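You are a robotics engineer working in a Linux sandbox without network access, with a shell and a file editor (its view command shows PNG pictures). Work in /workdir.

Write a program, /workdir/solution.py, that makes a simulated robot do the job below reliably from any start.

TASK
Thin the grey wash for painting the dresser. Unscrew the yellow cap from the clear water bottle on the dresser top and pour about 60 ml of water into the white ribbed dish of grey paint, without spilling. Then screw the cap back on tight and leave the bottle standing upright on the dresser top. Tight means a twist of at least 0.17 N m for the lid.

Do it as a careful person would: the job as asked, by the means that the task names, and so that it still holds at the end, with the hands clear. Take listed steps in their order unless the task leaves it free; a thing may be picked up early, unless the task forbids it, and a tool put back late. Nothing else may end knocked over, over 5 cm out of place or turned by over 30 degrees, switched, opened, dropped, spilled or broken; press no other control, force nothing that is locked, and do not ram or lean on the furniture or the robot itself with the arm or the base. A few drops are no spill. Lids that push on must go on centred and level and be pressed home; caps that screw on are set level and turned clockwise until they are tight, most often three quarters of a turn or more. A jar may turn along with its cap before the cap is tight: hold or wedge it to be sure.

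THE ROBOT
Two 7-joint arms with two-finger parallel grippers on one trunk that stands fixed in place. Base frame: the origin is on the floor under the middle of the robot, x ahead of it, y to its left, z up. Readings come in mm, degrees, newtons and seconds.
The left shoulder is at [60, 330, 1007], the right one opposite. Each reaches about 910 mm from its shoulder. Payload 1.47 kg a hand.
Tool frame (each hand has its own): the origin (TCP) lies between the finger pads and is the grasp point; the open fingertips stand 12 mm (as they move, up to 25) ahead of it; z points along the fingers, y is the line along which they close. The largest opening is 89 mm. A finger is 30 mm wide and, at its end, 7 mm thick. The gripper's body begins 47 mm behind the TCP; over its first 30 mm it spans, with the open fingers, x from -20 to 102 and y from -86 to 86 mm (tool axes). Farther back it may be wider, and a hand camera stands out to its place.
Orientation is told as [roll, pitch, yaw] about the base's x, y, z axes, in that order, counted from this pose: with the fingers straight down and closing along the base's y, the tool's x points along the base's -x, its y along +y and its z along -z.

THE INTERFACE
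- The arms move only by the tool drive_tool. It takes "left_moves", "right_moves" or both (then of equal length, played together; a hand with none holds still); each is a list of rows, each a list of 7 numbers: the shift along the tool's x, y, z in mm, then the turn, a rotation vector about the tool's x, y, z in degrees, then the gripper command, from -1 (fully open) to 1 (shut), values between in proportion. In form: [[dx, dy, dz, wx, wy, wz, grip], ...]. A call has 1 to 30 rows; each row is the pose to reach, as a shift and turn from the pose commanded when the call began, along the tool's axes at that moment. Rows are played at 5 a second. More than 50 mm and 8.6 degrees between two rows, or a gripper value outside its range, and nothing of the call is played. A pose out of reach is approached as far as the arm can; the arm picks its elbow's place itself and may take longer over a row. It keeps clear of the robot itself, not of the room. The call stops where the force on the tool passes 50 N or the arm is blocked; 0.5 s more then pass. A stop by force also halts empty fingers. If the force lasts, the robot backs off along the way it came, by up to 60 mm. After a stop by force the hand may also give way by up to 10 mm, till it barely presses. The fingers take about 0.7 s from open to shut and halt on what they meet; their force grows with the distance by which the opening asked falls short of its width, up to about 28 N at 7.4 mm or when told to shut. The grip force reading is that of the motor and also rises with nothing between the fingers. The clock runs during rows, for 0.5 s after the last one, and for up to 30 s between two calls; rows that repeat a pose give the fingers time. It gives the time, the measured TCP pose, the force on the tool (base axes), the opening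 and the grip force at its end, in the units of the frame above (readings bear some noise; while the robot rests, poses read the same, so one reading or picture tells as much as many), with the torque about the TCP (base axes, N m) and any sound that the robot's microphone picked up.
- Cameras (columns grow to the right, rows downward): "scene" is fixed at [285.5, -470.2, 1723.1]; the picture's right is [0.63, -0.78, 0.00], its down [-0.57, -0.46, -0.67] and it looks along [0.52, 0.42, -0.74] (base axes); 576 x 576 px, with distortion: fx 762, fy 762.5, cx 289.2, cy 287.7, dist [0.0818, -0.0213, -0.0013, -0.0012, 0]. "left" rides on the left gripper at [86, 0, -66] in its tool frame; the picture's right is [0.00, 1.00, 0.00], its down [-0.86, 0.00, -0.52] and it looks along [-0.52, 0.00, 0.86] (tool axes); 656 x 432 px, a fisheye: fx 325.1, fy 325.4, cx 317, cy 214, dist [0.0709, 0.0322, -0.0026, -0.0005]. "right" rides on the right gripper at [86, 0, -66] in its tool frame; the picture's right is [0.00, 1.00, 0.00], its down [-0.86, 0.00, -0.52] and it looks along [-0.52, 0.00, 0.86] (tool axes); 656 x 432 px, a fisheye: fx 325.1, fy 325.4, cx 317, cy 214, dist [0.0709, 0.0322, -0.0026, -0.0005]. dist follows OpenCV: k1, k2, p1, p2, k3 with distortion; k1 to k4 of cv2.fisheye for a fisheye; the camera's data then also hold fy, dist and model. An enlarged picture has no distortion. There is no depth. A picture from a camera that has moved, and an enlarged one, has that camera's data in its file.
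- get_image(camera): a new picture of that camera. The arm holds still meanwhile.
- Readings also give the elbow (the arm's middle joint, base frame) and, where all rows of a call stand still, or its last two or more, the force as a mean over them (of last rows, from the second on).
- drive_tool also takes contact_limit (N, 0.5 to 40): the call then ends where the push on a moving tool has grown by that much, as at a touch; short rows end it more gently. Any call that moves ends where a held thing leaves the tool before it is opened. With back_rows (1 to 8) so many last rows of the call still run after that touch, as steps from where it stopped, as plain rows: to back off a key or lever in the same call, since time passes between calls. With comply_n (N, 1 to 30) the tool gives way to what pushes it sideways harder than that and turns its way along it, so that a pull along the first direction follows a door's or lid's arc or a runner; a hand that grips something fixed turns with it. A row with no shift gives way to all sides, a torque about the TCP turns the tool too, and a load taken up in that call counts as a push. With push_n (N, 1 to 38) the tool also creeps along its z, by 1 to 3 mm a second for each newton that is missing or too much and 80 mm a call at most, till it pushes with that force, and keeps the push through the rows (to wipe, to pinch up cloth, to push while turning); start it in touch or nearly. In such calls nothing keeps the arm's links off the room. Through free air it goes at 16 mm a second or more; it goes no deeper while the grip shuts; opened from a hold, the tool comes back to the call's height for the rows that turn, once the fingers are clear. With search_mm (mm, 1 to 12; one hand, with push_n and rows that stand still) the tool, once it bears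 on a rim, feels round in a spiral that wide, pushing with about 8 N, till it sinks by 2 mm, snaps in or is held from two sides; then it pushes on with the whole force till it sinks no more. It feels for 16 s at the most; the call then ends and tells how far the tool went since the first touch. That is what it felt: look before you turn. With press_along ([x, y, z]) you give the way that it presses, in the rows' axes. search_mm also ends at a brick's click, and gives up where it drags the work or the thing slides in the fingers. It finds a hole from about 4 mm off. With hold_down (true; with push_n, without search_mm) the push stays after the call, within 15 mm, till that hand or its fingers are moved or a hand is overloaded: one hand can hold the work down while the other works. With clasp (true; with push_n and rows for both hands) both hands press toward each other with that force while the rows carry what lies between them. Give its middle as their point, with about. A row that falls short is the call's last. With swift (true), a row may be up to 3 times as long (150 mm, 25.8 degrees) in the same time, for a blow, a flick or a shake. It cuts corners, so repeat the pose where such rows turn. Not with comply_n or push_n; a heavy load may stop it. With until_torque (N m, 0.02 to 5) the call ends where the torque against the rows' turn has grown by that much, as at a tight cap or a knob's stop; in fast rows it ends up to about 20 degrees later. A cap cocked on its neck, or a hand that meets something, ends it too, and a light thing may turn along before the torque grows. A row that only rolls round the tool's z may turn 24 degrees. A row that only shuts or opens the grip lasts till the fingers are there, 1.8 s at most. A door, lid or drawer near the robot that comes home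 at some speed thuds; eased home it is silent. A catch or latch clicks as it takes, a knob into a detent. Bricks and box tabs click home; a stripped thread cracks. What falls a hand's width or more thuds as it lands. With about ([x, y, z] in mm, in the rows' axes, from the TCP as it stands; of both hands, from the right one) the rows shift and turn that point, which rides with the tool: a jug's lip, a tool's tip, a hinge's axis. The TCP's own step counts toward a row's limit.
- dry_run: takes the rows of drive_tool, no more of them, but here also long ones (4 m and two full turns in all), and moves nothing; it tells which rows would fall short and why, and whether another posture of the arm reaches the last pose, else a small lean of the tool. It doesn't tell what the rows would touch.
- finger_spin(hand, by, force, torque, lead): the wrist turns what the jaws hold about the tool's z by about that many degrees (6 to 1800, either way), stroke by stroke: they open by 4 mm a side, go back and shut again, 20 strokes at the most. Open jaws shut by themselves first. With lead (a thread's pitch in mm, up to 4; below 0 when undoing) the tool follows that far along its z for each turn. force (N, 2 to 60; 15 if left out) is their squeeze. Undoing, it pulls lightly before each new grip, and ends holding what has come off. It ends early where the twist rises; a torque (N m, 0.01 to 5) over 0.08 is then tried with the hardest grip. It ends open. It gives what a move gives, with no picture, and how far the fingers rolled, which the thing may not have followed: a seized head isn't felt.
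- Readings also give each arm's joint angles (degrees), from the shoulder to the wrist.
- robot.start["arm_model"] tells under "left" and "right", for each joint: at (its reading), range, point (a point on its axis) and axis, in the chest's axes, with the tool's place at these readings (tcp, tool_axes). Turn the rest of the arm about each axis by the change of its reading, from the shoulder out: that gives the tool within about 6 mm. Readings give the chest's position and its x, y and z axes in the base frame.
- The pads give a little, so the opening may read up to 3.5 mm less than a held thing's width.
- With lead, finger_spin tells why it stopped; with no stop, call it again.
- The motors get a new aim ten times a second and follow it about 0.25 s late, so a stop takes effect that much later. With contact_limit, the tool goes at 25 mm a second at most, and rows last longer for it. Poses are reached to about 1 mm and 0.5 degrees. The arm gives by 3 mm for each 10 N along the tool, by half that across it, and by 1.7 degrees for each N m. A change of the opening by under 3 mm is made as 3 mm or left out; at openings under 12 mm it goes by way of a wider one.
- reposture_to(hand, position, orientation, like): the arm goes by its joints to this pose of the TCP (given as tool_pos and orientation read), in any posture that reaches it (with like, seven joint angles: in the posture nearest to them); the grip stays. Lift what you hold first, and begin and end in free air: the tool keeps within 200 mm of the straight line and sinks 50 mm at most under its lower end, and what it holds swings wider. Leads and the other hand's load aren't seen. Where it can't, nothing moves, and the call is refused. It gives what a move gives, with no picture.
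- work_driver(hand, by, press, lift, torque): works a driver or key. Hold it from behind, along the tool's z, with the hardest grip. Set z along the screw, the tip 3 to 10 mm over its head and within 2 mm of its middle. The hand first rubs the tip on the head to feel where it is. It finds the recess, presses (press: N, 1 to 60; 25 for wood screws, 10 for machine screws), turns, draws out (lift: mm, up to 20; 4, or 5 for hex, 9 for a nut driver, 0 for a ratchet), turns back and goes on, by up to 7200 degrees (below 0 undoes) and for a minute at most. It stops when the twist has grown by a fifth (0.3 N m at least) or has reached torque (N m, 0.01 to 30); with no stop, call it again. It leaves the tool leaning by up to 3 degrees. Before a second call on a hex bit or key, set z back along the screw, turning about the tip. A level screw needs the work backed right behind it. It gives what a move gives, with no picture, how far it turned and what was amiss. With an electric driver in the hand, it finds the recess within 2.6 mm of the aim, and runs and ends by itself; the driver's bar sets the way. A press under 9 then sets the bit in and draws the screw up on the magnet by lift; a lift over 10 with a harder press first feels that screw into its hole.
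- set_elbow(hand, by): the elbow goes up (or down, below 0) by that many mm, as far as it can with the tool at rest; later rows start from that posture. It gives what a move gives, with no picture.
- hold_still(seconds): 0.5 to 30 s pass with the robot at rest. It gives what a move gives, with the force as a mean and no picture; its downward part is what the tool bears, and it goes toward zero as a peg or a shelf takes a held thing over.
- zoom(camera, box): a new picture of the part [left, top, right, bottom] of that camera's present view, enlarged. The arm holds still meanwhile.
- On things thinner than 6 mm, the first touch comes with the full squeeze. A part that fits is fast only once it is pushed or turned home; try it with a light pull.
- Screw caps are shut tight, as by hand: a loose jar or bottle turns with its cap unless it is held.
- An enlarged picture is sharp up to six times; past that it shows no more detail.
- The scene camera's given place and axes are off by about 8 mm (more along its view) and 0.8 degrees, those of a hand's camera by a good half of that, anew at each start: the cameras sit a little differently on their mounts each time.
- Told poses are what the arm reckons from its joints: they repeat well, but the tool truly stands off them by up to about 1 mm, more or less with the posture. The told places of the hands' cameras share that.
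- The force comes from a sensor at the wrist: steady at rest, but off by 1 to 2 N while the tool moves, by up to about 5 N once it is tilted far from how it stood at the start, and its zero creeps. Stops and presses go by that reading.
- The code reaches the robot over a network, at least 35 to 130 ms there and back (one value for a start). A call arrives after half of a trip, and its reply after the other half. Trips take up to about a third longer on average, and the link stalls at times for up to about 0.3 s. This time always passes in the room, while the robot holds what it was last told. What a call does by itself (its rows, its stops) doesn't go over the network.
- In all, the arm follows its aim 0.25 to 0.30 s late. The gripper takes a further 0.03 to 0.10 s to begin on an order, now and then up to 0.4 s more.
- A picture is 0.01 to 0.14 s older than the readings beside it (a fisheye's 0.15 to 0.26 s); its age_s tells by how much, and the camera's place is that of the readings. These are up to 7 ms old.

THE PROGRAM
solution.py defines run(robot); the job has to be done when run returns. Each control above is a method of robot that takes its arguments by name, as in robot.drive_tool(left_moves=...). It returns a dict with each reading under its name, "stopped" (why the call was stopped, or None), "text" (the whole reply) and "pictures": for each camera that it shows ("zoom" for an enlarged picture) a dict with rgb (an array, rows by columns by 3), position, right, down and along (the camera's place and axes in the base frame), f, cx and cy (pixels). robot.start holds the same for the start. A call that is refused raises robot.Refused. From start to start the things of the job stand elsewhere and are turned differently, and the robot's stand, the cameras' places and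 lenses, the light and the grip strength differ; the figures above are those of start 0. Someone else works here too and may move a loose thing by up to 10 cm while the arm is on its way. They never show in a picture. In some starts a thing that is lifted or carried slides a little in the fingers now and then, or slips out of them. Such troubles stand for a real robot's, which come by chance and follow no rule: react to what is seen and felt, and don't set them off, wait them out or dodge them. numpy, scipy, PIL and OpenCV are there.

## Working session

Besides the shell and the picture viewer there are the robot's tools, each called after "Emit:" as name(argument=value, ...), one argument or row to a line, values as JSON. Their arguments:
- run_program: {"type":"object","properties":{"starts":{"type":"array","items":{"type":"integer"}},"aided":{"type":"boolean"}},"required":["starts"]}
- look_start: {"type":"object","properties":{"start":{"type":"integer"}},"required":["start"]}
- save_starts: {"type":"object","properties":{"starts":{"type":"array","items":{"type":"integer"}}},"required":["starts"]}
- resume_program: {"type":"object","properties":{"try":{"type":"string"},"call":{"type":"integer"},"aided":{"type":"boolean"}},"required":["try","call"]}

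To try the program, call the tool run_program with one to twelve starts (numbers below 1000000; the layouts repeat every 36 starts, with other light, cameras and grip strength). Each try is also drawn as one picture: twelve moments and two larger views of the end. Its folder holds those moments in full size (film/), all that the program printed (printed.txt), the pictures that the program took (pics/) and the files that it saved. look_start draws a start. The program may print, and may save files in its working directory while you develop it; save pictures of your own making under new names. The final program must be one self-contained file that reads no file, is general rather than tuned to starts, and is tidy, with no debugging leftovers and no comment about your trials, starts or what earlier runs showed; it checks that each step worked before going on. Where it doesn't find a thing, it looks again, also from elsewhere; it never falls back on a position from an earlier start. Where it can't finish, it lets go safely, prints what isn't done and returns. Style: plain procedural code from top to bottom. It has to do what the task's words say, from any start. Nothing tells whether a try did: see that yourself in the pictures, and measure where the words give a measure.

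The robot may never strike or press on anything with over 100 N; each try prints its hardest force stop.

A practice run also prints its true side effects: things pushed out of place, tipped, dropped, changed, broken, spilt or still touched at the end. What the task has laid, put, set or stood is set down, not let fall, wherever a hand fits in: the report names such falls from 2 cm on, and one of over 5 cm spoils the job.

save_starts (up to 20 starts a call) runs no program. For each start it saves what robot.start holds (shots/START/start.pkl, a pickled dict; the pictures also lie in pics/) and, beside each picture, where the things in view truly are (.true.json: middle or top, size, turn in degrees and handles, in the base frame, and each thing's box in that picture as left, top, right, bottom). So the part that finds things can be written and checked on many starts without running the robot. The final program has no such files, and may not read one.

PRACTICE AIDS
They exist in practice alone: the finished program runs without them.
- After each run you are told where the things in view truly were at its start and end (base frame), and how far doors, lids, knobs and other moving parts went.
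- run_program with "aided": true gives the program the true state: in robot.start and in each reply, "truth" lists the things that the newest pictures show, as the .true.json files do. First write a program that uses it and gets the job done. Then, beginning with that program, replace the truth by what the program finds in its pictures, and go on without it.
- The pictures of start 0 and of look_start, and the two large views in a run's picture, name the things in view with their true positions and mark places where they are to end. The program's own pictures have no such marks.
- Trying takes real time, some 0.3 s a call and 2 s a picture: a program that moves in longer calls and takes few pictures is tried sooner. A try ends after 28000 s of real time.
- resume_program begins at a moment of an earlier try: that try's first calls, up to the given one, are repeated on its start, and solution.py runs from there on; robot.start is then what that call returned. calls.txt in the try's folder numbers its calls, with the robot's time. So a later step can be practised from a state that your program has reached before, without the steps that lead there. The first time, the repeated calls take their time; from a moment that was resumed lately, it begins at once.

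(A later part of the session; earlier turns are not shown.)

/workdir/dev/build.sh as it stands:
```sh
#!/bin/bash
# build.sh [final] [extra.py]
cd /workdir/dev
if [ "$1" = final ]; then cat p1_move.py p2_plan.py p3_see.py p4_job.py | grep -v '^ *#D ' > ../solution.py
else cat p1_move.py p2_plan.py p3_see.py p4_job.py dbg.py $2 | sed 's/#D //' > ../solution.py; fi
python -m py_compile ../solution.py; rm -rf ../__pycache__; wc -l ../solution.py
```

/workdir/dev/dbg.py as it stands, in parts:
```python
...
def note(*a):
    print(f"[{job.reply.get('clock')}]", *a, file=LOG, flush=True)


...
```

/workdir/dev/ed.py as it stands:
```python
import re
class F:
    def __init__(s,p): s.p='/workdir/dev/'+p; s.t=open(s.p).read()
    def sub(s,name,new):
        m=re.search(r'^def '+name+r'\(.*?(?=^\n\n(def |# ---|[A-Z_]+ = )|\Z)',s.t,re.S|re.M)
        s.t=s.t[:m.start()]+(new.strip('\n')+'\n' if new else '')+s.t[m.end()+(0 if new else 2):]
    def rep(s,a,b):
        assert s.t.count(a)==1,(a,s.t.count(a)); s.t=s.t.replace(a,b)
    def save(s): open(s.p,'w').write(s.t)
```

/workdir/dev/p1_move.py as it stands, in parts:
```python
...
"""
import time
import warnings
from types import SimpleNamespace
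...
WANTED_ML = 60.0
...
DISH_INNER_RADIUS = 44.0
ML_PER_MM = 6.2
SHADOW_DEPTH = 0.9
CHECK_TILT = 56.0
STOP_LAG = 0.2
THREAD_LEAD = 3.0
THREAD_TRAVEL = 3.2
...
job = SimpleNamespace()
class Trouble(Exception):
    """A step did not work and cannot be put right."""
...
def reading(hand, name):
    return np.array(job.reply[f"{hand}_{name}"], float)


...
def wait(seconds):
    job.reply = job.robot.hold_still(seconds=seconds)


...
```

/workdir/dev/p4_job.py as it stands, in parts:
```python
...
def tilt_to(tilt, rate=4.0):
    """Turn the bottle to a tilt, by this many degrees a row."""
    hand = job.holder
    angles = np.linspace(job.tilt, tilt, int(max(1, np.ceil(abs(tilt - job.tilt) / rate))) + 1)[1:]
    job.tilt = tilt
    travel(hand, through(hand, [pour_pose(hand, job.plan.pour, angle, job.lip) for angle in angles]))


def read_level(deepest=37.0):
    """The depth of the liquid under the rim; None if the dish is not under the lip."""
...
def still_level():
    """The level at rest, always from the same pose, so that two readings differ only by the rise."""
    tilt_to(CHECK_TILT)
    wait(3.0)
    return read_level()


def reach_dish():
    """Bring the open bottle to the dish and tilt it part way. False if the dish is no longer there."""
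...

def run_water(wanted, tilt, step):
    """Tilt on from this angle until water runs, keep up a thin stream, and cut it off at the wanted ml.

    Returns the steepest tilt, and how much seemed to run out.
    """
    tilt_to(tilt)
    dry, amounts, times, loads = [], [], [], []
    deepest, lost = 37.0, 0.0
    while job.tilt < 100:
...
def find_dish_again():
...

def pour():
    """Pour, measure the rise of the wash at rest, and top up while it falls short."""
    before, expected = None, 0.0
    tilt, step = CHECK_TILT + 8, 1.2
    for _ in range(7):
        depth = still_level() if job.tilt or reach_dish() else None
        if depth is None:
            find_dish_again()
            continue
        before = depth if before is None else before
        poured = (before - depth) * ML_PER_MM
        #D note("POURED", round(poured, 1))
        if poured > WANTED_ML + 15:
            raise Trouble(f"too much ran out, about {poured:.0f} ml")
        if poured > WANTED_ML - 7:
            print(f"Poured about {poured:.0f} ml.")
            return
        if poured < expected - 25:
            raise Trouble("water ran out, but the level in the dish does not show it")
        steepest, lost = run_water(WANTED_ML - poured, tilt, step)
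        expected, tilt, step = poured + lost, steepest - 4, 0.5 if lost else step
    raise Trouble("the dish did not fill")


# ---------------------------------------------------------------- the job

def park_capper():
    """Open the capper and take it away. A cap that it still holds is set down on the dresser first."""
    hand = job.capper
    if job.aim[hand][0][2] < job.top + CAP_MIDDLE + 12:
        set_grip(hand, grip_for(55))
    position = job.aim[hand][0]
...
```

View /workdir/pics/v.png

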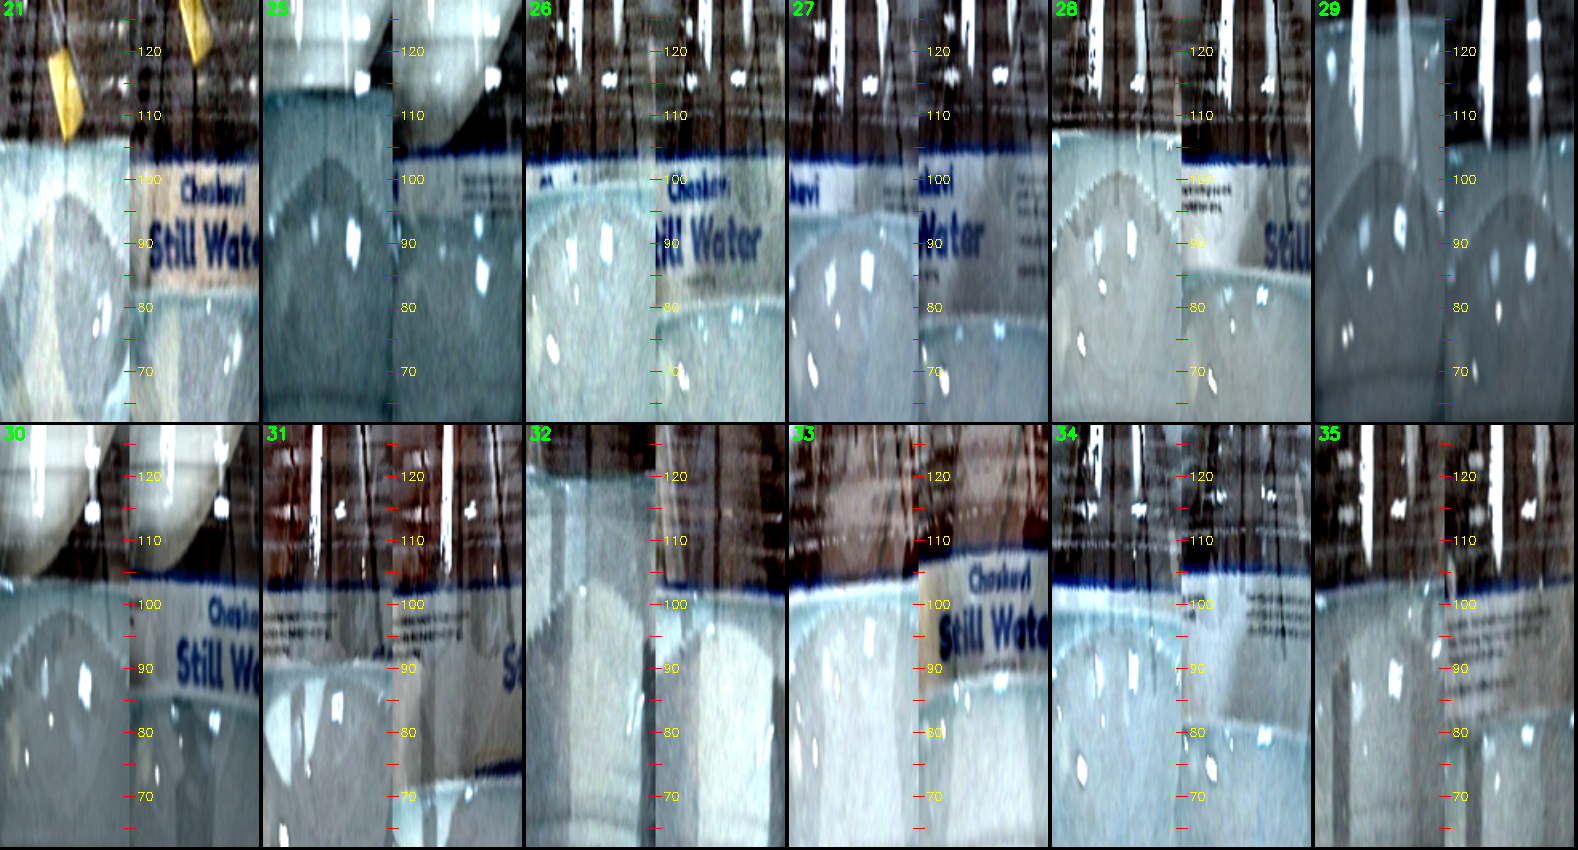

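```bash
cd /workdir/dev; python - <<'EOF'
import glob,re
for d in sorted(glob.glob('/workdir/runs/020*'))[:8]:
    T=[]
    for l in open(d+'/log.txt'):
        m=re.match(r'\[([\d.]+)\] T ([\d.]+) ([\d.]+) ([-\d.]+)',l)
        if m: T.append((float(m[1]),float(m[2]),float(m[3]),float(m[4])))
    k=next(i for i,t in enumerate(T) if t[1]>76)
    e=next(i for i,t in enumerate(T) if i>3 and t[1]<57)
    print(d[-2:],'b',T[0][2],' '.join(f'{t[1]:.1f}:{t[2]:.1f}'+('s' if t[3]>.07 else '') for t in T[k:e+1]),'dt',round((T[e-1][0]-T[k][0])/(e-1-k),2))
EOF
```

```text
21 b 30.13 77.2:29.8s 78.4:29.8s 79.6:29.7s 80.8:30.3s 82.0:29.6s 83.2:28.9 84.4:27.7 84.4:25.3 84.4:24.1 84.4:23.1 84.4:22.3 84.4:21.4 84.4:21.3 84.8:21.3 85.2:21.4s 85.6:19.8 56.0:19.2s dt 1.0
25 b 30.83 77.2:31.1s 78.4:30.8s 79.6:31.3s 80.8:31.5s 82.0:29.5 82.0:27.5 82.0:26.4 82.0:25.9 82.6:25.6 83.2:25.0 83.8:24.1 83.8:22.1 56.0:21.8s dt 0.95
26 b 30.68 77.2:30.1s 78.4:30.1s 79.6:30.0s 80.8:30.0s 82.0:30.1s 83.2:30.1s 84.4:28.5 84.4:26.9 84.4:25.9 84.4:25.2 84.4:24.6 85.0:23.8 85.6:23.2 85.6:21.8 56.0:21.7s dt 1.01
27 b 31.58 77.2:31.5s 78.4:31.9s 79.6:31.5s 80.8:31.8s 82.0:30.9s 83.2:31.5s 84.4:30.4 85.0:28.6 85.0:27.6 85.0:27.5 85.6:26.5 86.2:25.1 86.2:24.2 86.2:23.4 86.2:23.0 86.2:21.7 56.0:22.6s dt 0.97
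28 b 30.78 77.2:29.1s 78.4:29.2s 79.6:29.2s 80.8:29.3s 82.0:28.9s 83.2:27.8 83.2:25.9 83.2:25.2 83.2:24.5 83.8:23.7 84.4:23.4 85.0:22.5 85.6:20.9 56.0:20.5s dt 0.94
29 b 32.64 77.2:31.5s 78.4:31.3s 79.6:30.0 80.2:28.3 80.2:27.0 80.2:26.2 80.2:25.6 80.8:24.6 80.8:24.2 80.8:23.6 81.2:23.2 81.6:22.9 82.0:22.1 56.0:23.2s dt 1.13
30 b 30.21 77.2:29.4s 78.4:29.3s 79.6:29.2s 80.8:29.6s 82.0:29.2s 83.2:29.7 84.4:25.8 84.4:25.4 84.4:19.4 56.0:24.6s dt 1.05
31 b 31.19 77.2:29.6s 78.4:29.8s 79.6:29.5s 80.8:29.4s 82.0:29.2s 83.2:29.0s 84.4:28.7 85.6:28.1 86.2:25.9 86.2:25.2 86.2:23.9 86.2:22.7 86.2:23.0 86.8:21.8 87.2:20.7 56.0:21.9s dt 1.04
```

```bash
cd /workdir/dev; cp p4_job.py p4_stream.py; python - <<'EOF'
from ed import F
f=F('p4_job.py')
f.sub('run_water','''
def find_onset(tilt):
    """Tilt on by single degrees until the level in the dish rises. False if that could not be watched."""
    dry, loads = [], []
    tilt_to(tilt)
    while job.tilt < 98:
        loads.append(-reading(job.holder, "force")[2])
        if len(loads) > 8 and np.median(loads[:-3][-12:]) - np.mean(loads[-3:]) > 0.9:
            return False
        usual = np.percentile(dry[-7:], 65) if dry else None
        for least_ml in (6, 9):
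            depth = read_level(usual + 2.5) if dry else read_level()
            if depth is None:
                return False
            if not dry or (usual - depth) * ML_PER_MM < least_ml:
                break
            wait(1.0)
        else:
            return True
        dry.append(depth)
        tilt_to(job.tilt + 1.0)
    raise Trouble("no water comes out of the bottle")
''')
f.sub('pour','''
def pour():
    """Pour in doses: each runs until it dies down, and the rise of the wash at rest sets the next."""
    before, tilt, searches = None, CHECK_TILT + 10, 0
    for _ in range(12):
        depth = still_level() if job.tilt or reach_dish() else None
        if depth is None:
            find_dish_again()
            continue
        before = depth if before is None else before
        poured = (before - depth) * ML_PER_MM
        #D note("POURED", round(poured, 1), "at", round(tilt, 2))
        if poured > WANTED_ML + 15:
            raise Trouble(f"too much ran out, about {poured:.0f} ml")
        if poured > WANTED_ML - 2.5:
            print(f"Poured about {poured:.0f} ml.")
            return
        if poured > 6:
            tilt_to(tilt - 4)
            tilt_to(tilt + min(WANTED_ML - poured, 28) / ML_PER_DEGREE, rate=1.0)
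            wait(5.0)
        elif searches == 3:
            raise Trouble("the level in the dish does not show any water")
        else:
            searches += 1
            if find_onset(tilt if searches == 1 else tilt - 3):
                wait(2.5)
        tilt = job.tilt
        tilt_to(max(CHECK_TILT, tilt - 14), rate=7.0)
    raise Trouble(f"the dish did not fill")
''')
f.rep('raise Trouble(f"the dish did not fill")','raise Trouble("the dish did not fill")')
f.save()
f=F('p1_move.py')
f.rep("STOP_LAG = 0.2\n","ML_PER_DEGREE = 19.0\n")
f.rep("ML_PER_MM = 6.2","ML_PER_MM = 6.1")
f.rep("import time\n","")
f.save()
EOF
./build.sh; grep -n "time\." ../solution.py
```

```text
1484 ../solution.py
```

Emit:
run_program(
  starts=[36,38,65,66,67,57],
  aided=true,
)

```text
start 36: the program ran to its end; ended at 277 s after 196 calls; force stops 0; side effects: none; picture: runs/021_start36/film.png
truly, at the start (base frame, mm): water bottle middle [652.0, -143.0, 964.0], turned -75.0 degrees; paint dish middle [829.0, -141.0, 888.0], turned -178.0 degrees; lid middle [652.0, -143.0, 1063.0], turned -75.0 degrees
truly, at the end (base frame, mm): water bottle middle [642.0, -222.0, 964.0], turned -85.0 degrees; paint dish middle [829.0, -141.0, 888.0], turned -178.0 degrees; lid middle [642.0, -222.0, 1063.0], turned -80.0 degrees
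truly, parts that move: long drawer slides from 0 (shut) to 300 (open) mm: 0 at the start, 0 to 0 on the way, 0 at the end; keepsake box lid turns from 0 (shut) to 100 (open) degrees: -0 at the start, -0 to -0 on the way, -0 at the end
Poured about 58 ml.
The cap is on and tight.

start 38: the program ran to its end; ended at 336 s after 226 calls; force stops 0; side effects: none; picture: runs/021_start38/film.png
truly, at the start (base frame, mm): water bottle middle [593.0, 273.0, 964.0], turned 79.0 degrees; paint dish middle [883.0, 175.0, 888.0], turned 154.0 degrees; lid middle [593.0, 273.0, 1063.0], turned 79.0 degrees
truly, at the end (base frame, mm): water bottle middle [583.0, -49.0, 964.0], turned 75.0 degrees; paint dish middle [883.0, 175.0, 888.0], turned 154.0 degrees; lid middle [583.0, -49.0, 1063.0], turned 80.0 degrees
truly, parts that move: long drawer slides from 0 (shut) to 300 (open) mm: 0 at the start, 0 to 0 on the way, 0 at the end; keepsake box lid turns from 0 (shut) to 100 (open) degrees: -0 at the start, -0 to -0 on the way, -0 at the end
The bottle has slid in the fingers.
Poured about 61 ml.
The cap is on and tight.

start 65: the program ran to its end; ended at 242 s after 179 calls; force stops 0; side effects: none; picture: runs/021_start65/film.png
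truly, at the start (base frame, mm): water bottle middle [565.0, 132.0, 964.0], turned 106.0 degrees; paint dish middle [724.0, -51.0, 888.0], turned -45.0 degrees; lid middle [565.0, 132.0, 1063.0], turned 106.0 degrees; paint brush middle [510.0, -300.0, 871.0], turned -90.0 degrees
truly, at the end (base frame, mm): water bottle middle [566.0, 133.0, 964.0], turned 107.0 degrees; paint dish middle [724.0, -51.0, 888.0], turned -45.0 degrees; lid middle [566.0, 133.0, 1063.0], turned 113.0 degrees; paint brush middle [510.0, -300.0, 871.0], turned -90.0 degrees
truly, parts that move: long drawer slides from 0 (shut) to 300 (open) mm: 0 at the start, 0 to 0 on the way, 0 at the end; keepsake box lid turns from 0 (shut) to 100 (open) degrees: -0 at the start, -0 to -0 on the way, -0 at the end
Poured about 59 ml.
The cap is on and tight.

start 66: the program ran to its end; ended at 166 s after 115 calls; force stops 0; side effects: none; picture: runs/021_start66/film.png
truly, at the start (base frame, mm): water bottle middle [552.0, 166.0, 964.0], turned -160.0 degrees; paint dish middle [840.0, -208.0, 888.0], turned -110.0 degrees; lid middle [552.0, 166.0, 1063.0], turned -160.0 degrees
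truly, at the end (base frame, mm): water bottle middle [741.0, -64.0, 964.0], turned 168.0 degrees; paint dish middle [840.0, -208.0, 888.0], turned -110.0 degrees; lid middle [589.0, 62.0, 869.0], turned -46.0 degrees
truly, parts that move: long drawer slides from 0 (shut) to 300 (open) mm: 0 at the start, 0 to 0 on the way, 0 at the end; keepsake box lid turns from 0 (shut) to 100 (open) degrees: -0 at the start, -0 to -0 on the way, -0 at the end
The bottle has slid in the fingers.
Not done: pouring 60 ml: the right hand did not reach its place.
Not done: putting the bottle back and capping it: the right hand did not reach its place.

start 67: the program ran to its end; ended at 279 s after 191 calls; force stops 0; side effects: none; picture: runs/021_start67/film.png
truly, at the start (base frame, mm): water bottle middle [546.0, 252.0, 964.0], turned -123.0 degrees; paint dish middle [563.0, 108.0, 888.0], turned 95.0 degrees; lid middle [546.0, 252.0, 1063.0], turned -123.0 degrees
truly, at the end (base frame, mm): water bottle middle [492.0, -1.0, 964.0], turned -145.0 degrees; paint dish middle [563.0, 108.0, 888.0], turned 95.0 degrees; lid middle [492.0, -1.0, 1063.0], turned -139.0 degrees; paint brush middle [560.0, -189.0, 871.0], turned -90.0 degrees
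truly, parts that move: left small drawer slides from 0 (shut) to 300 (open) mm: 0 at the start, 0 to 0 on the way, 0 at the end; long drawer slides from 0 (shut) to 300 (open) mm: 0 at the start, 0 to 0 on the way, 0 at the end
Poured about 65 ml.
The cap is on and tight.

start 57: the program ran to its end; ended at 301 s after 211 calls; force stops 0; side effects: none; picture: runs/021_start57/film.png
truly, at the start (base frame, mm): water bottle middle [696.0, 238.0, 964.0], turned 54.0 degrees; paint dish middle [772.0, -237.0, 888.0], turned -104.0 degrees
truly, at the end (base frame, mm): water bottle middle [582.0, 42.0, 964.0], turned 45.0 degrees; paint dish middle [772.0, -237.0, 888.0], turned -104.0 degrees; lid middle [582.0, 42.0, 1063.0], turned 51.0 degrees
truly, parts that move: long drawer slides from 0 (shut) to 300 (open) mm: 0 at the start, 0 to 0 on the way, 0 at the end; keepsake box lid turns from 0 (shut) to 100 (open) degrees: -0 at the start, -0 to -0 on the way, -0 at the end
Poured about 59 ml.
The cap is on and tight.
```

```bash
cd /workdir/dev; python lg.py 021 | grep -v -E "\] (plan|mount)|first grip|cap top|spun"; python d10.py 021
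```

```text
== 021_start36
    56.0:31.4s 66.0:31.0s .. 81.0:30.6 82.0:29.3 82.0:27.3 56.0:25.2s
[169.6] POURED 37.5 at 82.0
    56.0:21.8s
[185.2] POURED 58.3 at 83.18
[233.3] cap slide -0.26 touch [-0.7 -0.   0.3] [-0.5  0.3  0.7]
== 021_start38
[38.6]   TRUE SLIDE 37 drive_tool water bottle [-9.2  0.3  2.5  0. ] -> [-24.3   1.1   2.1   1. ] w 61.5 z 126
[42.3]   carried True 3.61 False 58.8
[43.4] down at 16.20 58.8
[60.4]   TRUE SLIDE 55 drive_tool water bottle [-8.4  0.9  3.   0. ] -> [-15.7   1.    1.2   2. ] w 58.8 z 125
[68.3]   carried True 3.62 True 58.8
[70.3]   TRUE SLIDE 59 drive_tool water bottle [-15.7   1.    1.2   2. ] -> [-19.3   1.3   0.6   3. ] w 58.8 z 124
[78.7] down at 12.29 58.8
[79.8] down at 12.20 58.8
[158.5]   TRUE SLIDE 109 drive_tool water bottle [-8.   1.1  2.2  0. ] -> [-12.6   1.7   1.4   1. ] w 58.8 z 142
[169.7] SLID [-4.5  0.4 -2. ]
    56.0:31.1s 66.0:30.9s .. 82.0:30.7 83.0:28.8 83.0:26.6 56.0:23.7s
[208.0] POURED 45.1 at 83.0
    56.0:21.7s
[224.1] POURED 57.3 at 83.78
    56.0:21.1s
[239.4] POURED 60.7 at 83.92
[260.5] down at 4.5 58.8
[261.6] down at 4.5 58.8
[293.8] cap slide -0.07 touch [ 0.1  0.5 -0.2] [0.3 0.4 0.4]
== 021_start57
    56.0:31.1s 66.0:30.6s 67.0:30.5s 68.0:30.4s 56.0:31.1s
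[156.4] POURED 0.1 at 69.0
    66.0:30.6s 67.0:30.6s .. 84.0:30.1 85.0:28.3 85.0:25.9 56.0:23.8s
[189.0] POURED 44.4 at 85.0
    56.0:21.4s
[204.4] POURED 59.0 at 85.82
[258.1] cap slide -0.26 touch [-0.5  0.1  0.3] [-0.4 -0.3  1.1]
== 021_start65
    56.0:32.5s 66.0:32.0s .. 84.0:30.8 85.0:29.1 85.0:27.3 56.0:25.4s
[138.8] POURED 43.3 at 85.0
    56.0:22.9s
[153.9] POURED 58.5 at 85.88
[201.1] cap slide -0.32 touch [-0.4  0.   0.5] [0.1 0.  0.1]
== 021_start66
[109.1]   carried False 3.42 False 59.5
[130.1]   TRUE SLIDE 90 drive_tool water bottle [-8.4  0.2  2.8  0. ] -> [-42.1   4.3  -0.3 -12. ] w 55.7 z 131
[133.4] NOT DONE pouring 60 ml the right hand did not reach its place
[133.4] left p[ 605.6  209.7 1116. ] o[  -0.5   -0.2 -120.9] F[0.0, -0.3, 0.2] T[0.06, 0.0, -0.01] w30.7 q[13 20 -1 67  0 94 71]
[133.4] right p[ 786.3 -135.8  994.1] o[-90.5  45.6 119.6] F[3.4, -4.1, 2.4] T[-0.08, -0.54, 0.12] w55.7 q[   3   32    9   99  151   43 -119]
[133.4]   TRUE SLIDE 94 drive_tool water bottle [-42.1   4.3  -0.3 -12. ] -> [-50.4  -6.   -0.6  15. ] w 50.9 z 153
[136.6] NOT DONE putting the bottle back and capping it the right hand did not reach its place
[136.6] left p[ 605.2  210.  1116.3] o[  -0.5   -0.2 -120.9] F[0.0, -0.3, 0.2] T[0.07, 0.0, 0.0] w30.7 q[13 20 -1 67  0 94 71]
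[136.6] right p[ 762.8  -89.2 1016.1] o[-114.6   87.3   96. ] F[-2.2, 3.7, 16.2] T[0.99, 0.19, 0.07] w50.9 q[  13   28    3  102  157   42 -162]
[146.1] down at 10.89 30.7
[147.1] down at 11.10 30.7
[155.2] down at 44.70 50.4
[157.6]   TRUE MOVED 109 water bottle [745.0, -73.0, 966.0] [739.0, -67.0, 965.0] tcp [711.6, -119.0, 1002.9]
== 021_start67
    56.0:30.3s 66.0:29.9s .. 79.0:29.7 80.0:28.7 80.0:26.5 56.0:24.5s
[167.0] POURED 35.9 at 80.0
    56.0:21.8s
[181.7] POURED 52.2 at 81.27
    56.0:19.7s
[196.6] POURED 64.9 at 81.68
[237.9] cap slide -0.19 touch [ 0.4  0.  -0.4] [0.2 0.1 0.1]
/workdir/runs/021_start66 no pair
```

View /workdir/pics/v.png

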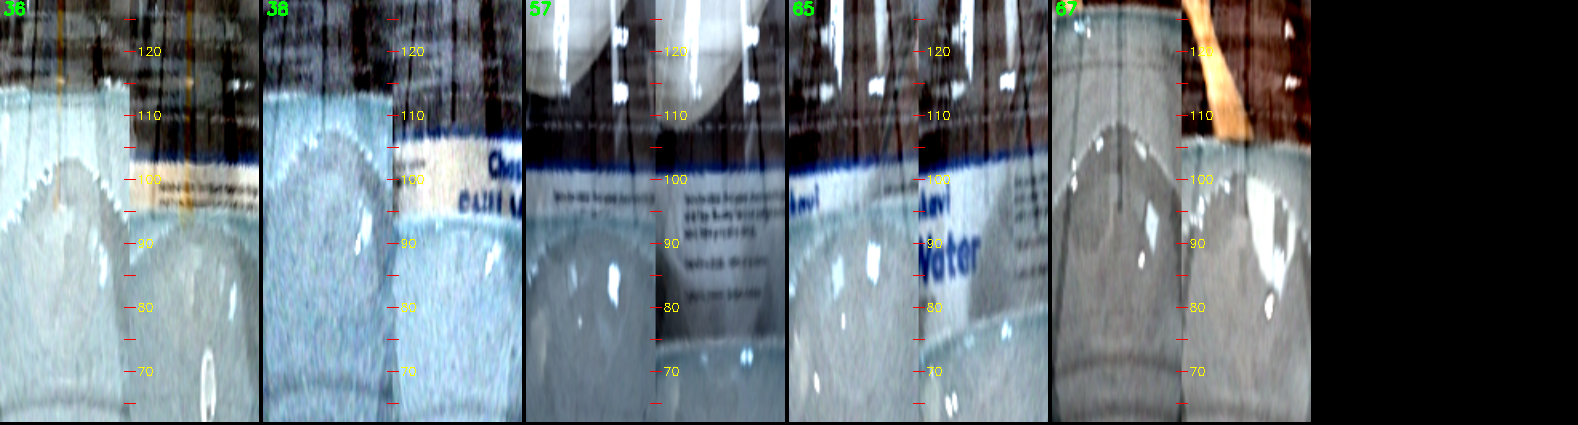

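```bash
cd /workdir/dev; awk '/cap seen/{f=1} f' ../runs/021_start66/log.txt | grep -v yellow | cut -c1-170 | head -32; sed -n 66,95p ../runs/021_start66/calls.txt | tr '\n' ';'
```

```text
[87.9] cap seen -5.533637972249984
   pic 63 left water b [552.0, 167.0, 965.0] t0 lid [606.0, 211.0, 1114.0] t1 paint d [840.0, -208.0, 888.0] t0
[91.2] dish by left [ 839.2 -225.9] last [ 848.4 -220.4]
   pic 64 right water b [552.0, 167.0, 965.0] t0 lid [606.0, 211.0, 1114.0] t1 paint d [840.0, -208.0, 888.0] t0
[91.2] carry 10 15.0 26
[109.1]   carried False 3.42 False 59.5
[109.1]   STOP 69 drive_tool stopped in row 7 (right hand): the force on the tool changed by as much as was asked; the commanded pose now l
[111.3] down at 0.20000000000004547 59.5
   pic 74 right water b [772.0, -97.0, 964.0] t0 lid [606.0, 211.0, 1114.0] t1 paint d [840.0, -208.0, 888.0] t0
[125.7] carry 10 15.0 3
[130.1]   carried False 2.84 True 59.2
   pic 87 right water b [771.0, -96.0, 979.0] t0 lid [606.0, 211.0, 1114.0] t1 paint d [840.0, -208.0, 888.0] t0
   pic 88 left water b [771.0, -96.0, 979.0] t0 lid [606.0, 211.0, 1114.0] t1 paint d [840.0, -208.0, 888.0] t0
[130.1] dish by left None last [ 839.2 -225.9]
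   pic 89 scene water b [771.0, -96.0, 979.0] t0 lid [606.0, 211.0, 1114.0] t1 paint d [840.0, -208.0, 888.0] t0
[130.1] dish by scene [ 848.4 -239. ] last [ 845.6 -238.1]
[130.1]   TRUE SLIDE 90 drive_tool water bottle [-8.4  0.2  2.8  0. ] -> [-42.1   4.3  -0.3 -12. ] w 55.7 z 131
[133.4] NOT DONE pouring 60 ml the right hand did not reach its place
[133.4] left p[ 605.6  209.7 1116. ] o[  -0.5   -0.2 -120.9] F[0.0, -0.3, 0.2] T[0.06, 0.0, -0.01] w30.7 q[13 20 -1 67  0 94 71]
[133.4] right p[ 786.3 -135.8  994.1] o[-90.5  45.6 119.6] F[3.4, -4.1, 2.4] T[-0.08, -0.54, 0.12] w55.7 q[   3   32    9   99  151   43 -119]
   pic 91 left water b [773.0, -112.0, 961.0] t33 lid [606.0, 211.0, 1114.0] t1 paint d [840.0, -208.0, 888.0] t0
   pic 92 right water b [773.0, -112.0, 961.0] t33 lid [606.0, 211.0, 1114.0] t1 paint d [840.0, -208.0, 888.0] t0
   pic 93 scene water b [773.0, -112.0, 961.0] t34 lid [606.0, 211.0, 1114.0] t1 paint d [840.0, -208.0, 888.0] t0
[133.4]   TRUE SLIDE 94 drive_tool water bottle [-42.1   4.3  -0.3 -12. ] -> [-50.4  -6.   -0.6  15. ] w 50.9 z 153
[136.6] NOT DONE putting the bottle back and capping it the right hand did not reach its place
[136.6] left p[ 605.2  210.  1116.3] o[  -0.5   -0.2 -120.9] F[0.0, -0.3, 0.2] T[0.07, 0.0, 0.0] w30.7 q[13 20 -1 67  0 94 71]
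[136.6] right p[ 762.8  -89.2 1016.1] o[-114.6   87.3   96. ] F[-2.2, 3.7, 16.2] T[0.99, 0.19, 0.07] w50.9 q[  13   28    3  102  157   42 -162]
   pic 95 left water b [759.0, -82.0, 966.0] t15 lid [605.0, 211.0, 1114.0] t1 paint d [840.0, -208.0, 888.0] t0
   pic 96 right water b [759.0, -82.0, 966.0] t15 lid [605.0, 211.0, 1114.0] t1 paint d [840.0, -208.0, 888.0] t0
   pic 97 scene water b [759.0, -82.0, 966.0] t15 lid [605.0, 211.0, 1114.0] t1 paint d [840.0, -208.0, 888.0] t0
[142.7]   STOP 101 drive_tool stopped in row 14 (left hand): the force on the tool changed by as much as was asked; the commanded pose now l
[146.1] down at 10.899999999999977 30.7
66 93.6 s hold_still;67 107.9 s drive_tool;68 109.1 s hold_still;69 111.3 s drive_tool;70 112.5 s drive_tool;71 113.9 s drive_tool;72 114.9 s drive_tool;73 116.0 s hold_still;74 116.0 s get_image;75 116.8 s drive_tool;76 117.7 s drive_tool;77 118.7 s drive_tool;78 119.8 s hold_still;79 121.0 s drive_tool;80 122.8 s drive_tool;81 124.0 s drive_tool;82 125.7 s drive_tool;83 126.7 s drive_tool;84 127.9 s hold_still;85 128.9 s drive_tool;86 130.1 s hold_still;87 130.2 s get_image;88 130.3 s get_image;89 130.3 s get_image;90 133.4 s drive_tool;91 133.4 s get_image;92 133.5 s get_image;93 133.6 s get_image;94 136.6 s drive_tool;95 136.7 s get_image;
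```

View /workdir/runs/021_start66/film.png

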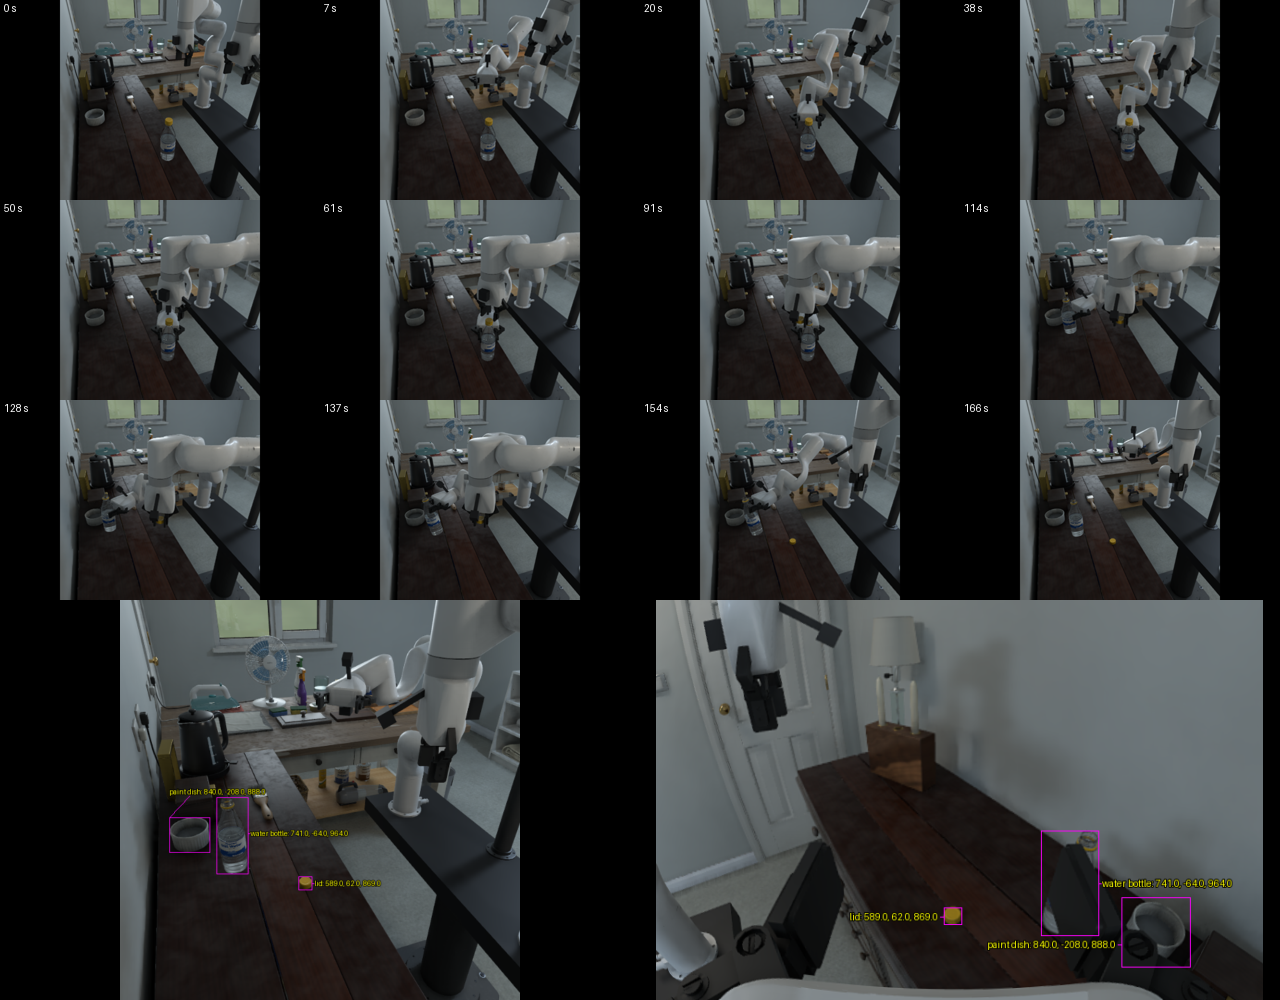

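```bash
cd /workdir/dev; ls; wc -l p*.py; cat p1_move.py
```

```text
boot.py
build.sh
cam.py
d1.py
d10.py
d2.py
d3.py
d4.py
d5.py
d6.py
d7.py
d8.py
d9.py
dbg.py
e1.py
e2.py
e3.py
e4.py
e5.py
e6.py
ed.py
final_v1.py
g1.py
k1.py
kin.py
lg.py
lib0.py
mk.sh
mont.py
o1.py
o2.py
off.py
p1_move.py
p2_plan.py
p3_see.py
p4_job.py
p4_stream.py
t1.py
t2.py
t3.py
vp.py
x1.py
x2.py
  201 p1_move.py
  264 p2_plan.py
  333 p3_see.py
  601 p4_job.py
  613 p4_stream.py
 2012 total
"""Thin the grey wash: uncap the water bottle, pour 60 ml into the dish, cap the bottle again.

One hand (the holder) takes the bottle from the side and pours by rolling its wrist; the other
(the capper) works the cap from above. The amount is read from the level in the dish.
Lengths are in mm and angles in degrees. A pose is a pair (position, axes as columns).
"""
import warnings
from types import SimpleNamespace

import cv2
import numpy as np
from scipy import ndimage
from scipy.optimize import least_squares
from scipy.spatial.transform import Rotation

WANTED_ML = 60.0
TIGHT_NM = 0.35

DRESSER_HEIGHT = 863.0
DRESSER_DEPTH = 455.0
BOTTLE_RADIUS = 32.0
BOTTLE_HEIGHT = 203.0
MOUTH_RADIUS = 11.0
GRIP_HEIGHT = 110.0
CAP_MIDDLE = 199.5
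CAP_GRIP_HEIGHT = 203.5
RING_MIDDLE = 189.0
DISH_RADIUS = 50.0
DISH_HEIGHT = 50.0
DISH_INNER_RADIUS = 44.0
ML_PER_MM = 6.1
SHADOW_DEPTH = 0.9
CHECK_TILT = 56.0
ML_PER_DEGREE = 19.0
THREAD_LEAD = 3.0
THREAD_TRAVEL = 3.2

HANDS = ("left", "right")
SIDE = {"left": 1, "right": -1}
OTHER = {"left": "right", "right": "left"}
OPEN, SHUT = -1.0, 1.0
UP = np.array([0.0, 0.0, 1.0])
FINGERS_DOWN = np.diag([-1.0, 1.0, -1.0])

job = SimpleNamespace()


class Trouble(Exception):
    """A step did not work and cannot be put right."""


# ---------------------------------------------------------------- poses and moves

def turn(axis, degrees):
    return Rotation.from_rotvec(np.multiply.outer(np.radians(degrees), axis)).as_matrix()


def axes_of(orientation):
    return Rotation.from_euler("xyz", orientation, degrees=True).as_matrix() @ FINGERS_DOWN


def turn_between(first, second):
    """Rotation vector from one set of axes to another, in the first one's axes."""
    return np.degrees(Rotation.from_matrix(first.T @ second).as_rotvec())


def level_axes(heading):
    """Fingers level and pointing along the heading, with the camera on top."""
    return turn(UP, heading) @ np.array([[0.0, 0, 1], [0, -1, 0], [1, 0, 0]])


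def down_axes(yaw):
    return turn(UP, yaw) @ FINGERS_DOWN


def heading_of(axes):
    return float(np.degrees(np.arctan2(axes[1, 2], axes[0, 2])))


def above(place, height):
    """The point at this height over a place on the dresser top."""
    return np.array([place[0], place[1], job.top + height])


def flat_distance(a, b):
    return float(np.hypot(a[0] - b[0], a[1] - b[1]))


def grip_for(opening):
    return 1.0 - 2.0 * opening / 89.0


def reading(hand, name):
    return np.array(job.reply[f"{hand}_{name}"], float)


def pose_of(hand):
    return reading(hand, "tool_pos"), axes_of(reading(hand, "orientation"))


def resync(hand):
    job.aim[hand] = pose_of(hand)


def line(start, end, step=30.0, swing=7.0):
    """Evenly spaced poses from one pose (left out) to another."""
    spin = turn_between(start[1], end[1])
    count = int(max(1, np.ceil(np.linalg.norm(end[0] - start[0]) / step), np.ceil(np.linalg.norm(spin) / swing)))
    return [(start[0] + (end[0] - start[0]) * share, start[1] @ turn(spin, share))
            for share in np.arange(1, count + 1) / count]


def through(hand, poses):
    """A path from where the hand is through these poses, with steps put in where they lie far apart."""
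    return [pose for start, end in zip([job.aim[hand]] + poses, poses) for pose in line(start, end, 26.0, 8.2)]


def follow(paths, **options):
    """Drive each hand through its list of poses. Returns why the robot stopped, or None."""
    length = max(len(poses) for poses in paths.values())
    for first in range(0, length, 30):
        moves, ends = {}, {}
        for hand, poses in paths.items():
            position, axes = job.aim[hand]
            part = (poses + poses[-1:] * (length - len(poses)))[first:first + 30]
            moves[hand + "_moves"] = [[*(axes.T @ (p - position)).tolist(), *turn_between(axes, a).tolist(),
                                       float(job.grip[hand])] for p, a in part]
            ends[hand] = part[-1]
        job.reply = job.robot.drive_tool(**moves, **options)
        job.aim.update(ends)
        if job.reply["stopped"] or "push_n" in options:
            for hand in paths:
                resync(hand)
        if job.reply["stopped"]:
            return job.reply["stopped"]
    return None


def move(hand, position=None, axes=None, step=30.0, swing=7.0, rest=0, **options):
    start = job.aim[hand]
    end = (start[0] if position is None else np.array(position, float), start[1] if axes is None else axes)
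    return follow({hand: line(start, end, step, swing) + [end] * rest}, **options)


def travel(hand, poses):
    """Follow a path through free air, and check that the hand got to its end."""
    stopped = follow({hand: poses})
    if stopped:
        raise Trouble(f"the {hand} hand was stopped on its way ({stopped})")
    position, axes = pose_of(hand)
    if np.linalg.norm(position - poses[-1][0]) > 6 or np.linalg.norm(turn_between(axes, poses[-1][1])) > 4:
        resync(hand)
        raise Trouble(f"the {hand} hand did not reach its place")


def go(hand, position=None, axes=None, step=30.0, swing=7.0):
    start = job.aim[hand]
    end = (start[0] if position is None else np.array(position, float), start[1] if axes is None else axes)
    travel(hand, line(start, end, step, swing))


def settle(hand, position, axes):
    """Go to a pose in free air and take out what error remains."""
    go(hand, position, axes)
    for _ in range(2):
        wait(0.5)
        now, now_axes = pose_of(hand)
        if np.linalg.norm(now - position) < 0.5 and np.linalg.norm(turn_between(now_axes, axes)) < 0.35:
            return
        resync(hand)
        go(hand, position, axes)


def set_grip(hand, grip):
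    job.grip[hand] = grip
    move(hand, rest=1)
    return float(reading(hand, "width"))


def wait(seconds):
    job.reply = job.robot.hold_still(seconds=seconds)


def load_on(hand):
    """The weight that the hand bears at rest."""
    wait(0.6)
    return float(-reading(hand, "mean force")[2])


def reposture(hand, position, axes, joints):
    with warnings.catch_warnings():
        warnings.simplefilter("ignore")
        orientation = Rotation.from_matrix(axes @ FINGERS_DOWN).as_euler("xyz", degrees=True)
    job.reply = job.robot.reposture_to(hand=hand, position=[float(v) for v in position],
                                       orientation=orientation.tolist(), like=[float(v) for v in joints])
    job.aim[hand] = (np.array(position, float), axes)
    if job.reply["stopped"] or np.linalg.norm(pose_of(hand)[0] - position) > 6:
        resync(hand)
        raise Trouble(f"the {hand} arm could not change its posture")
```

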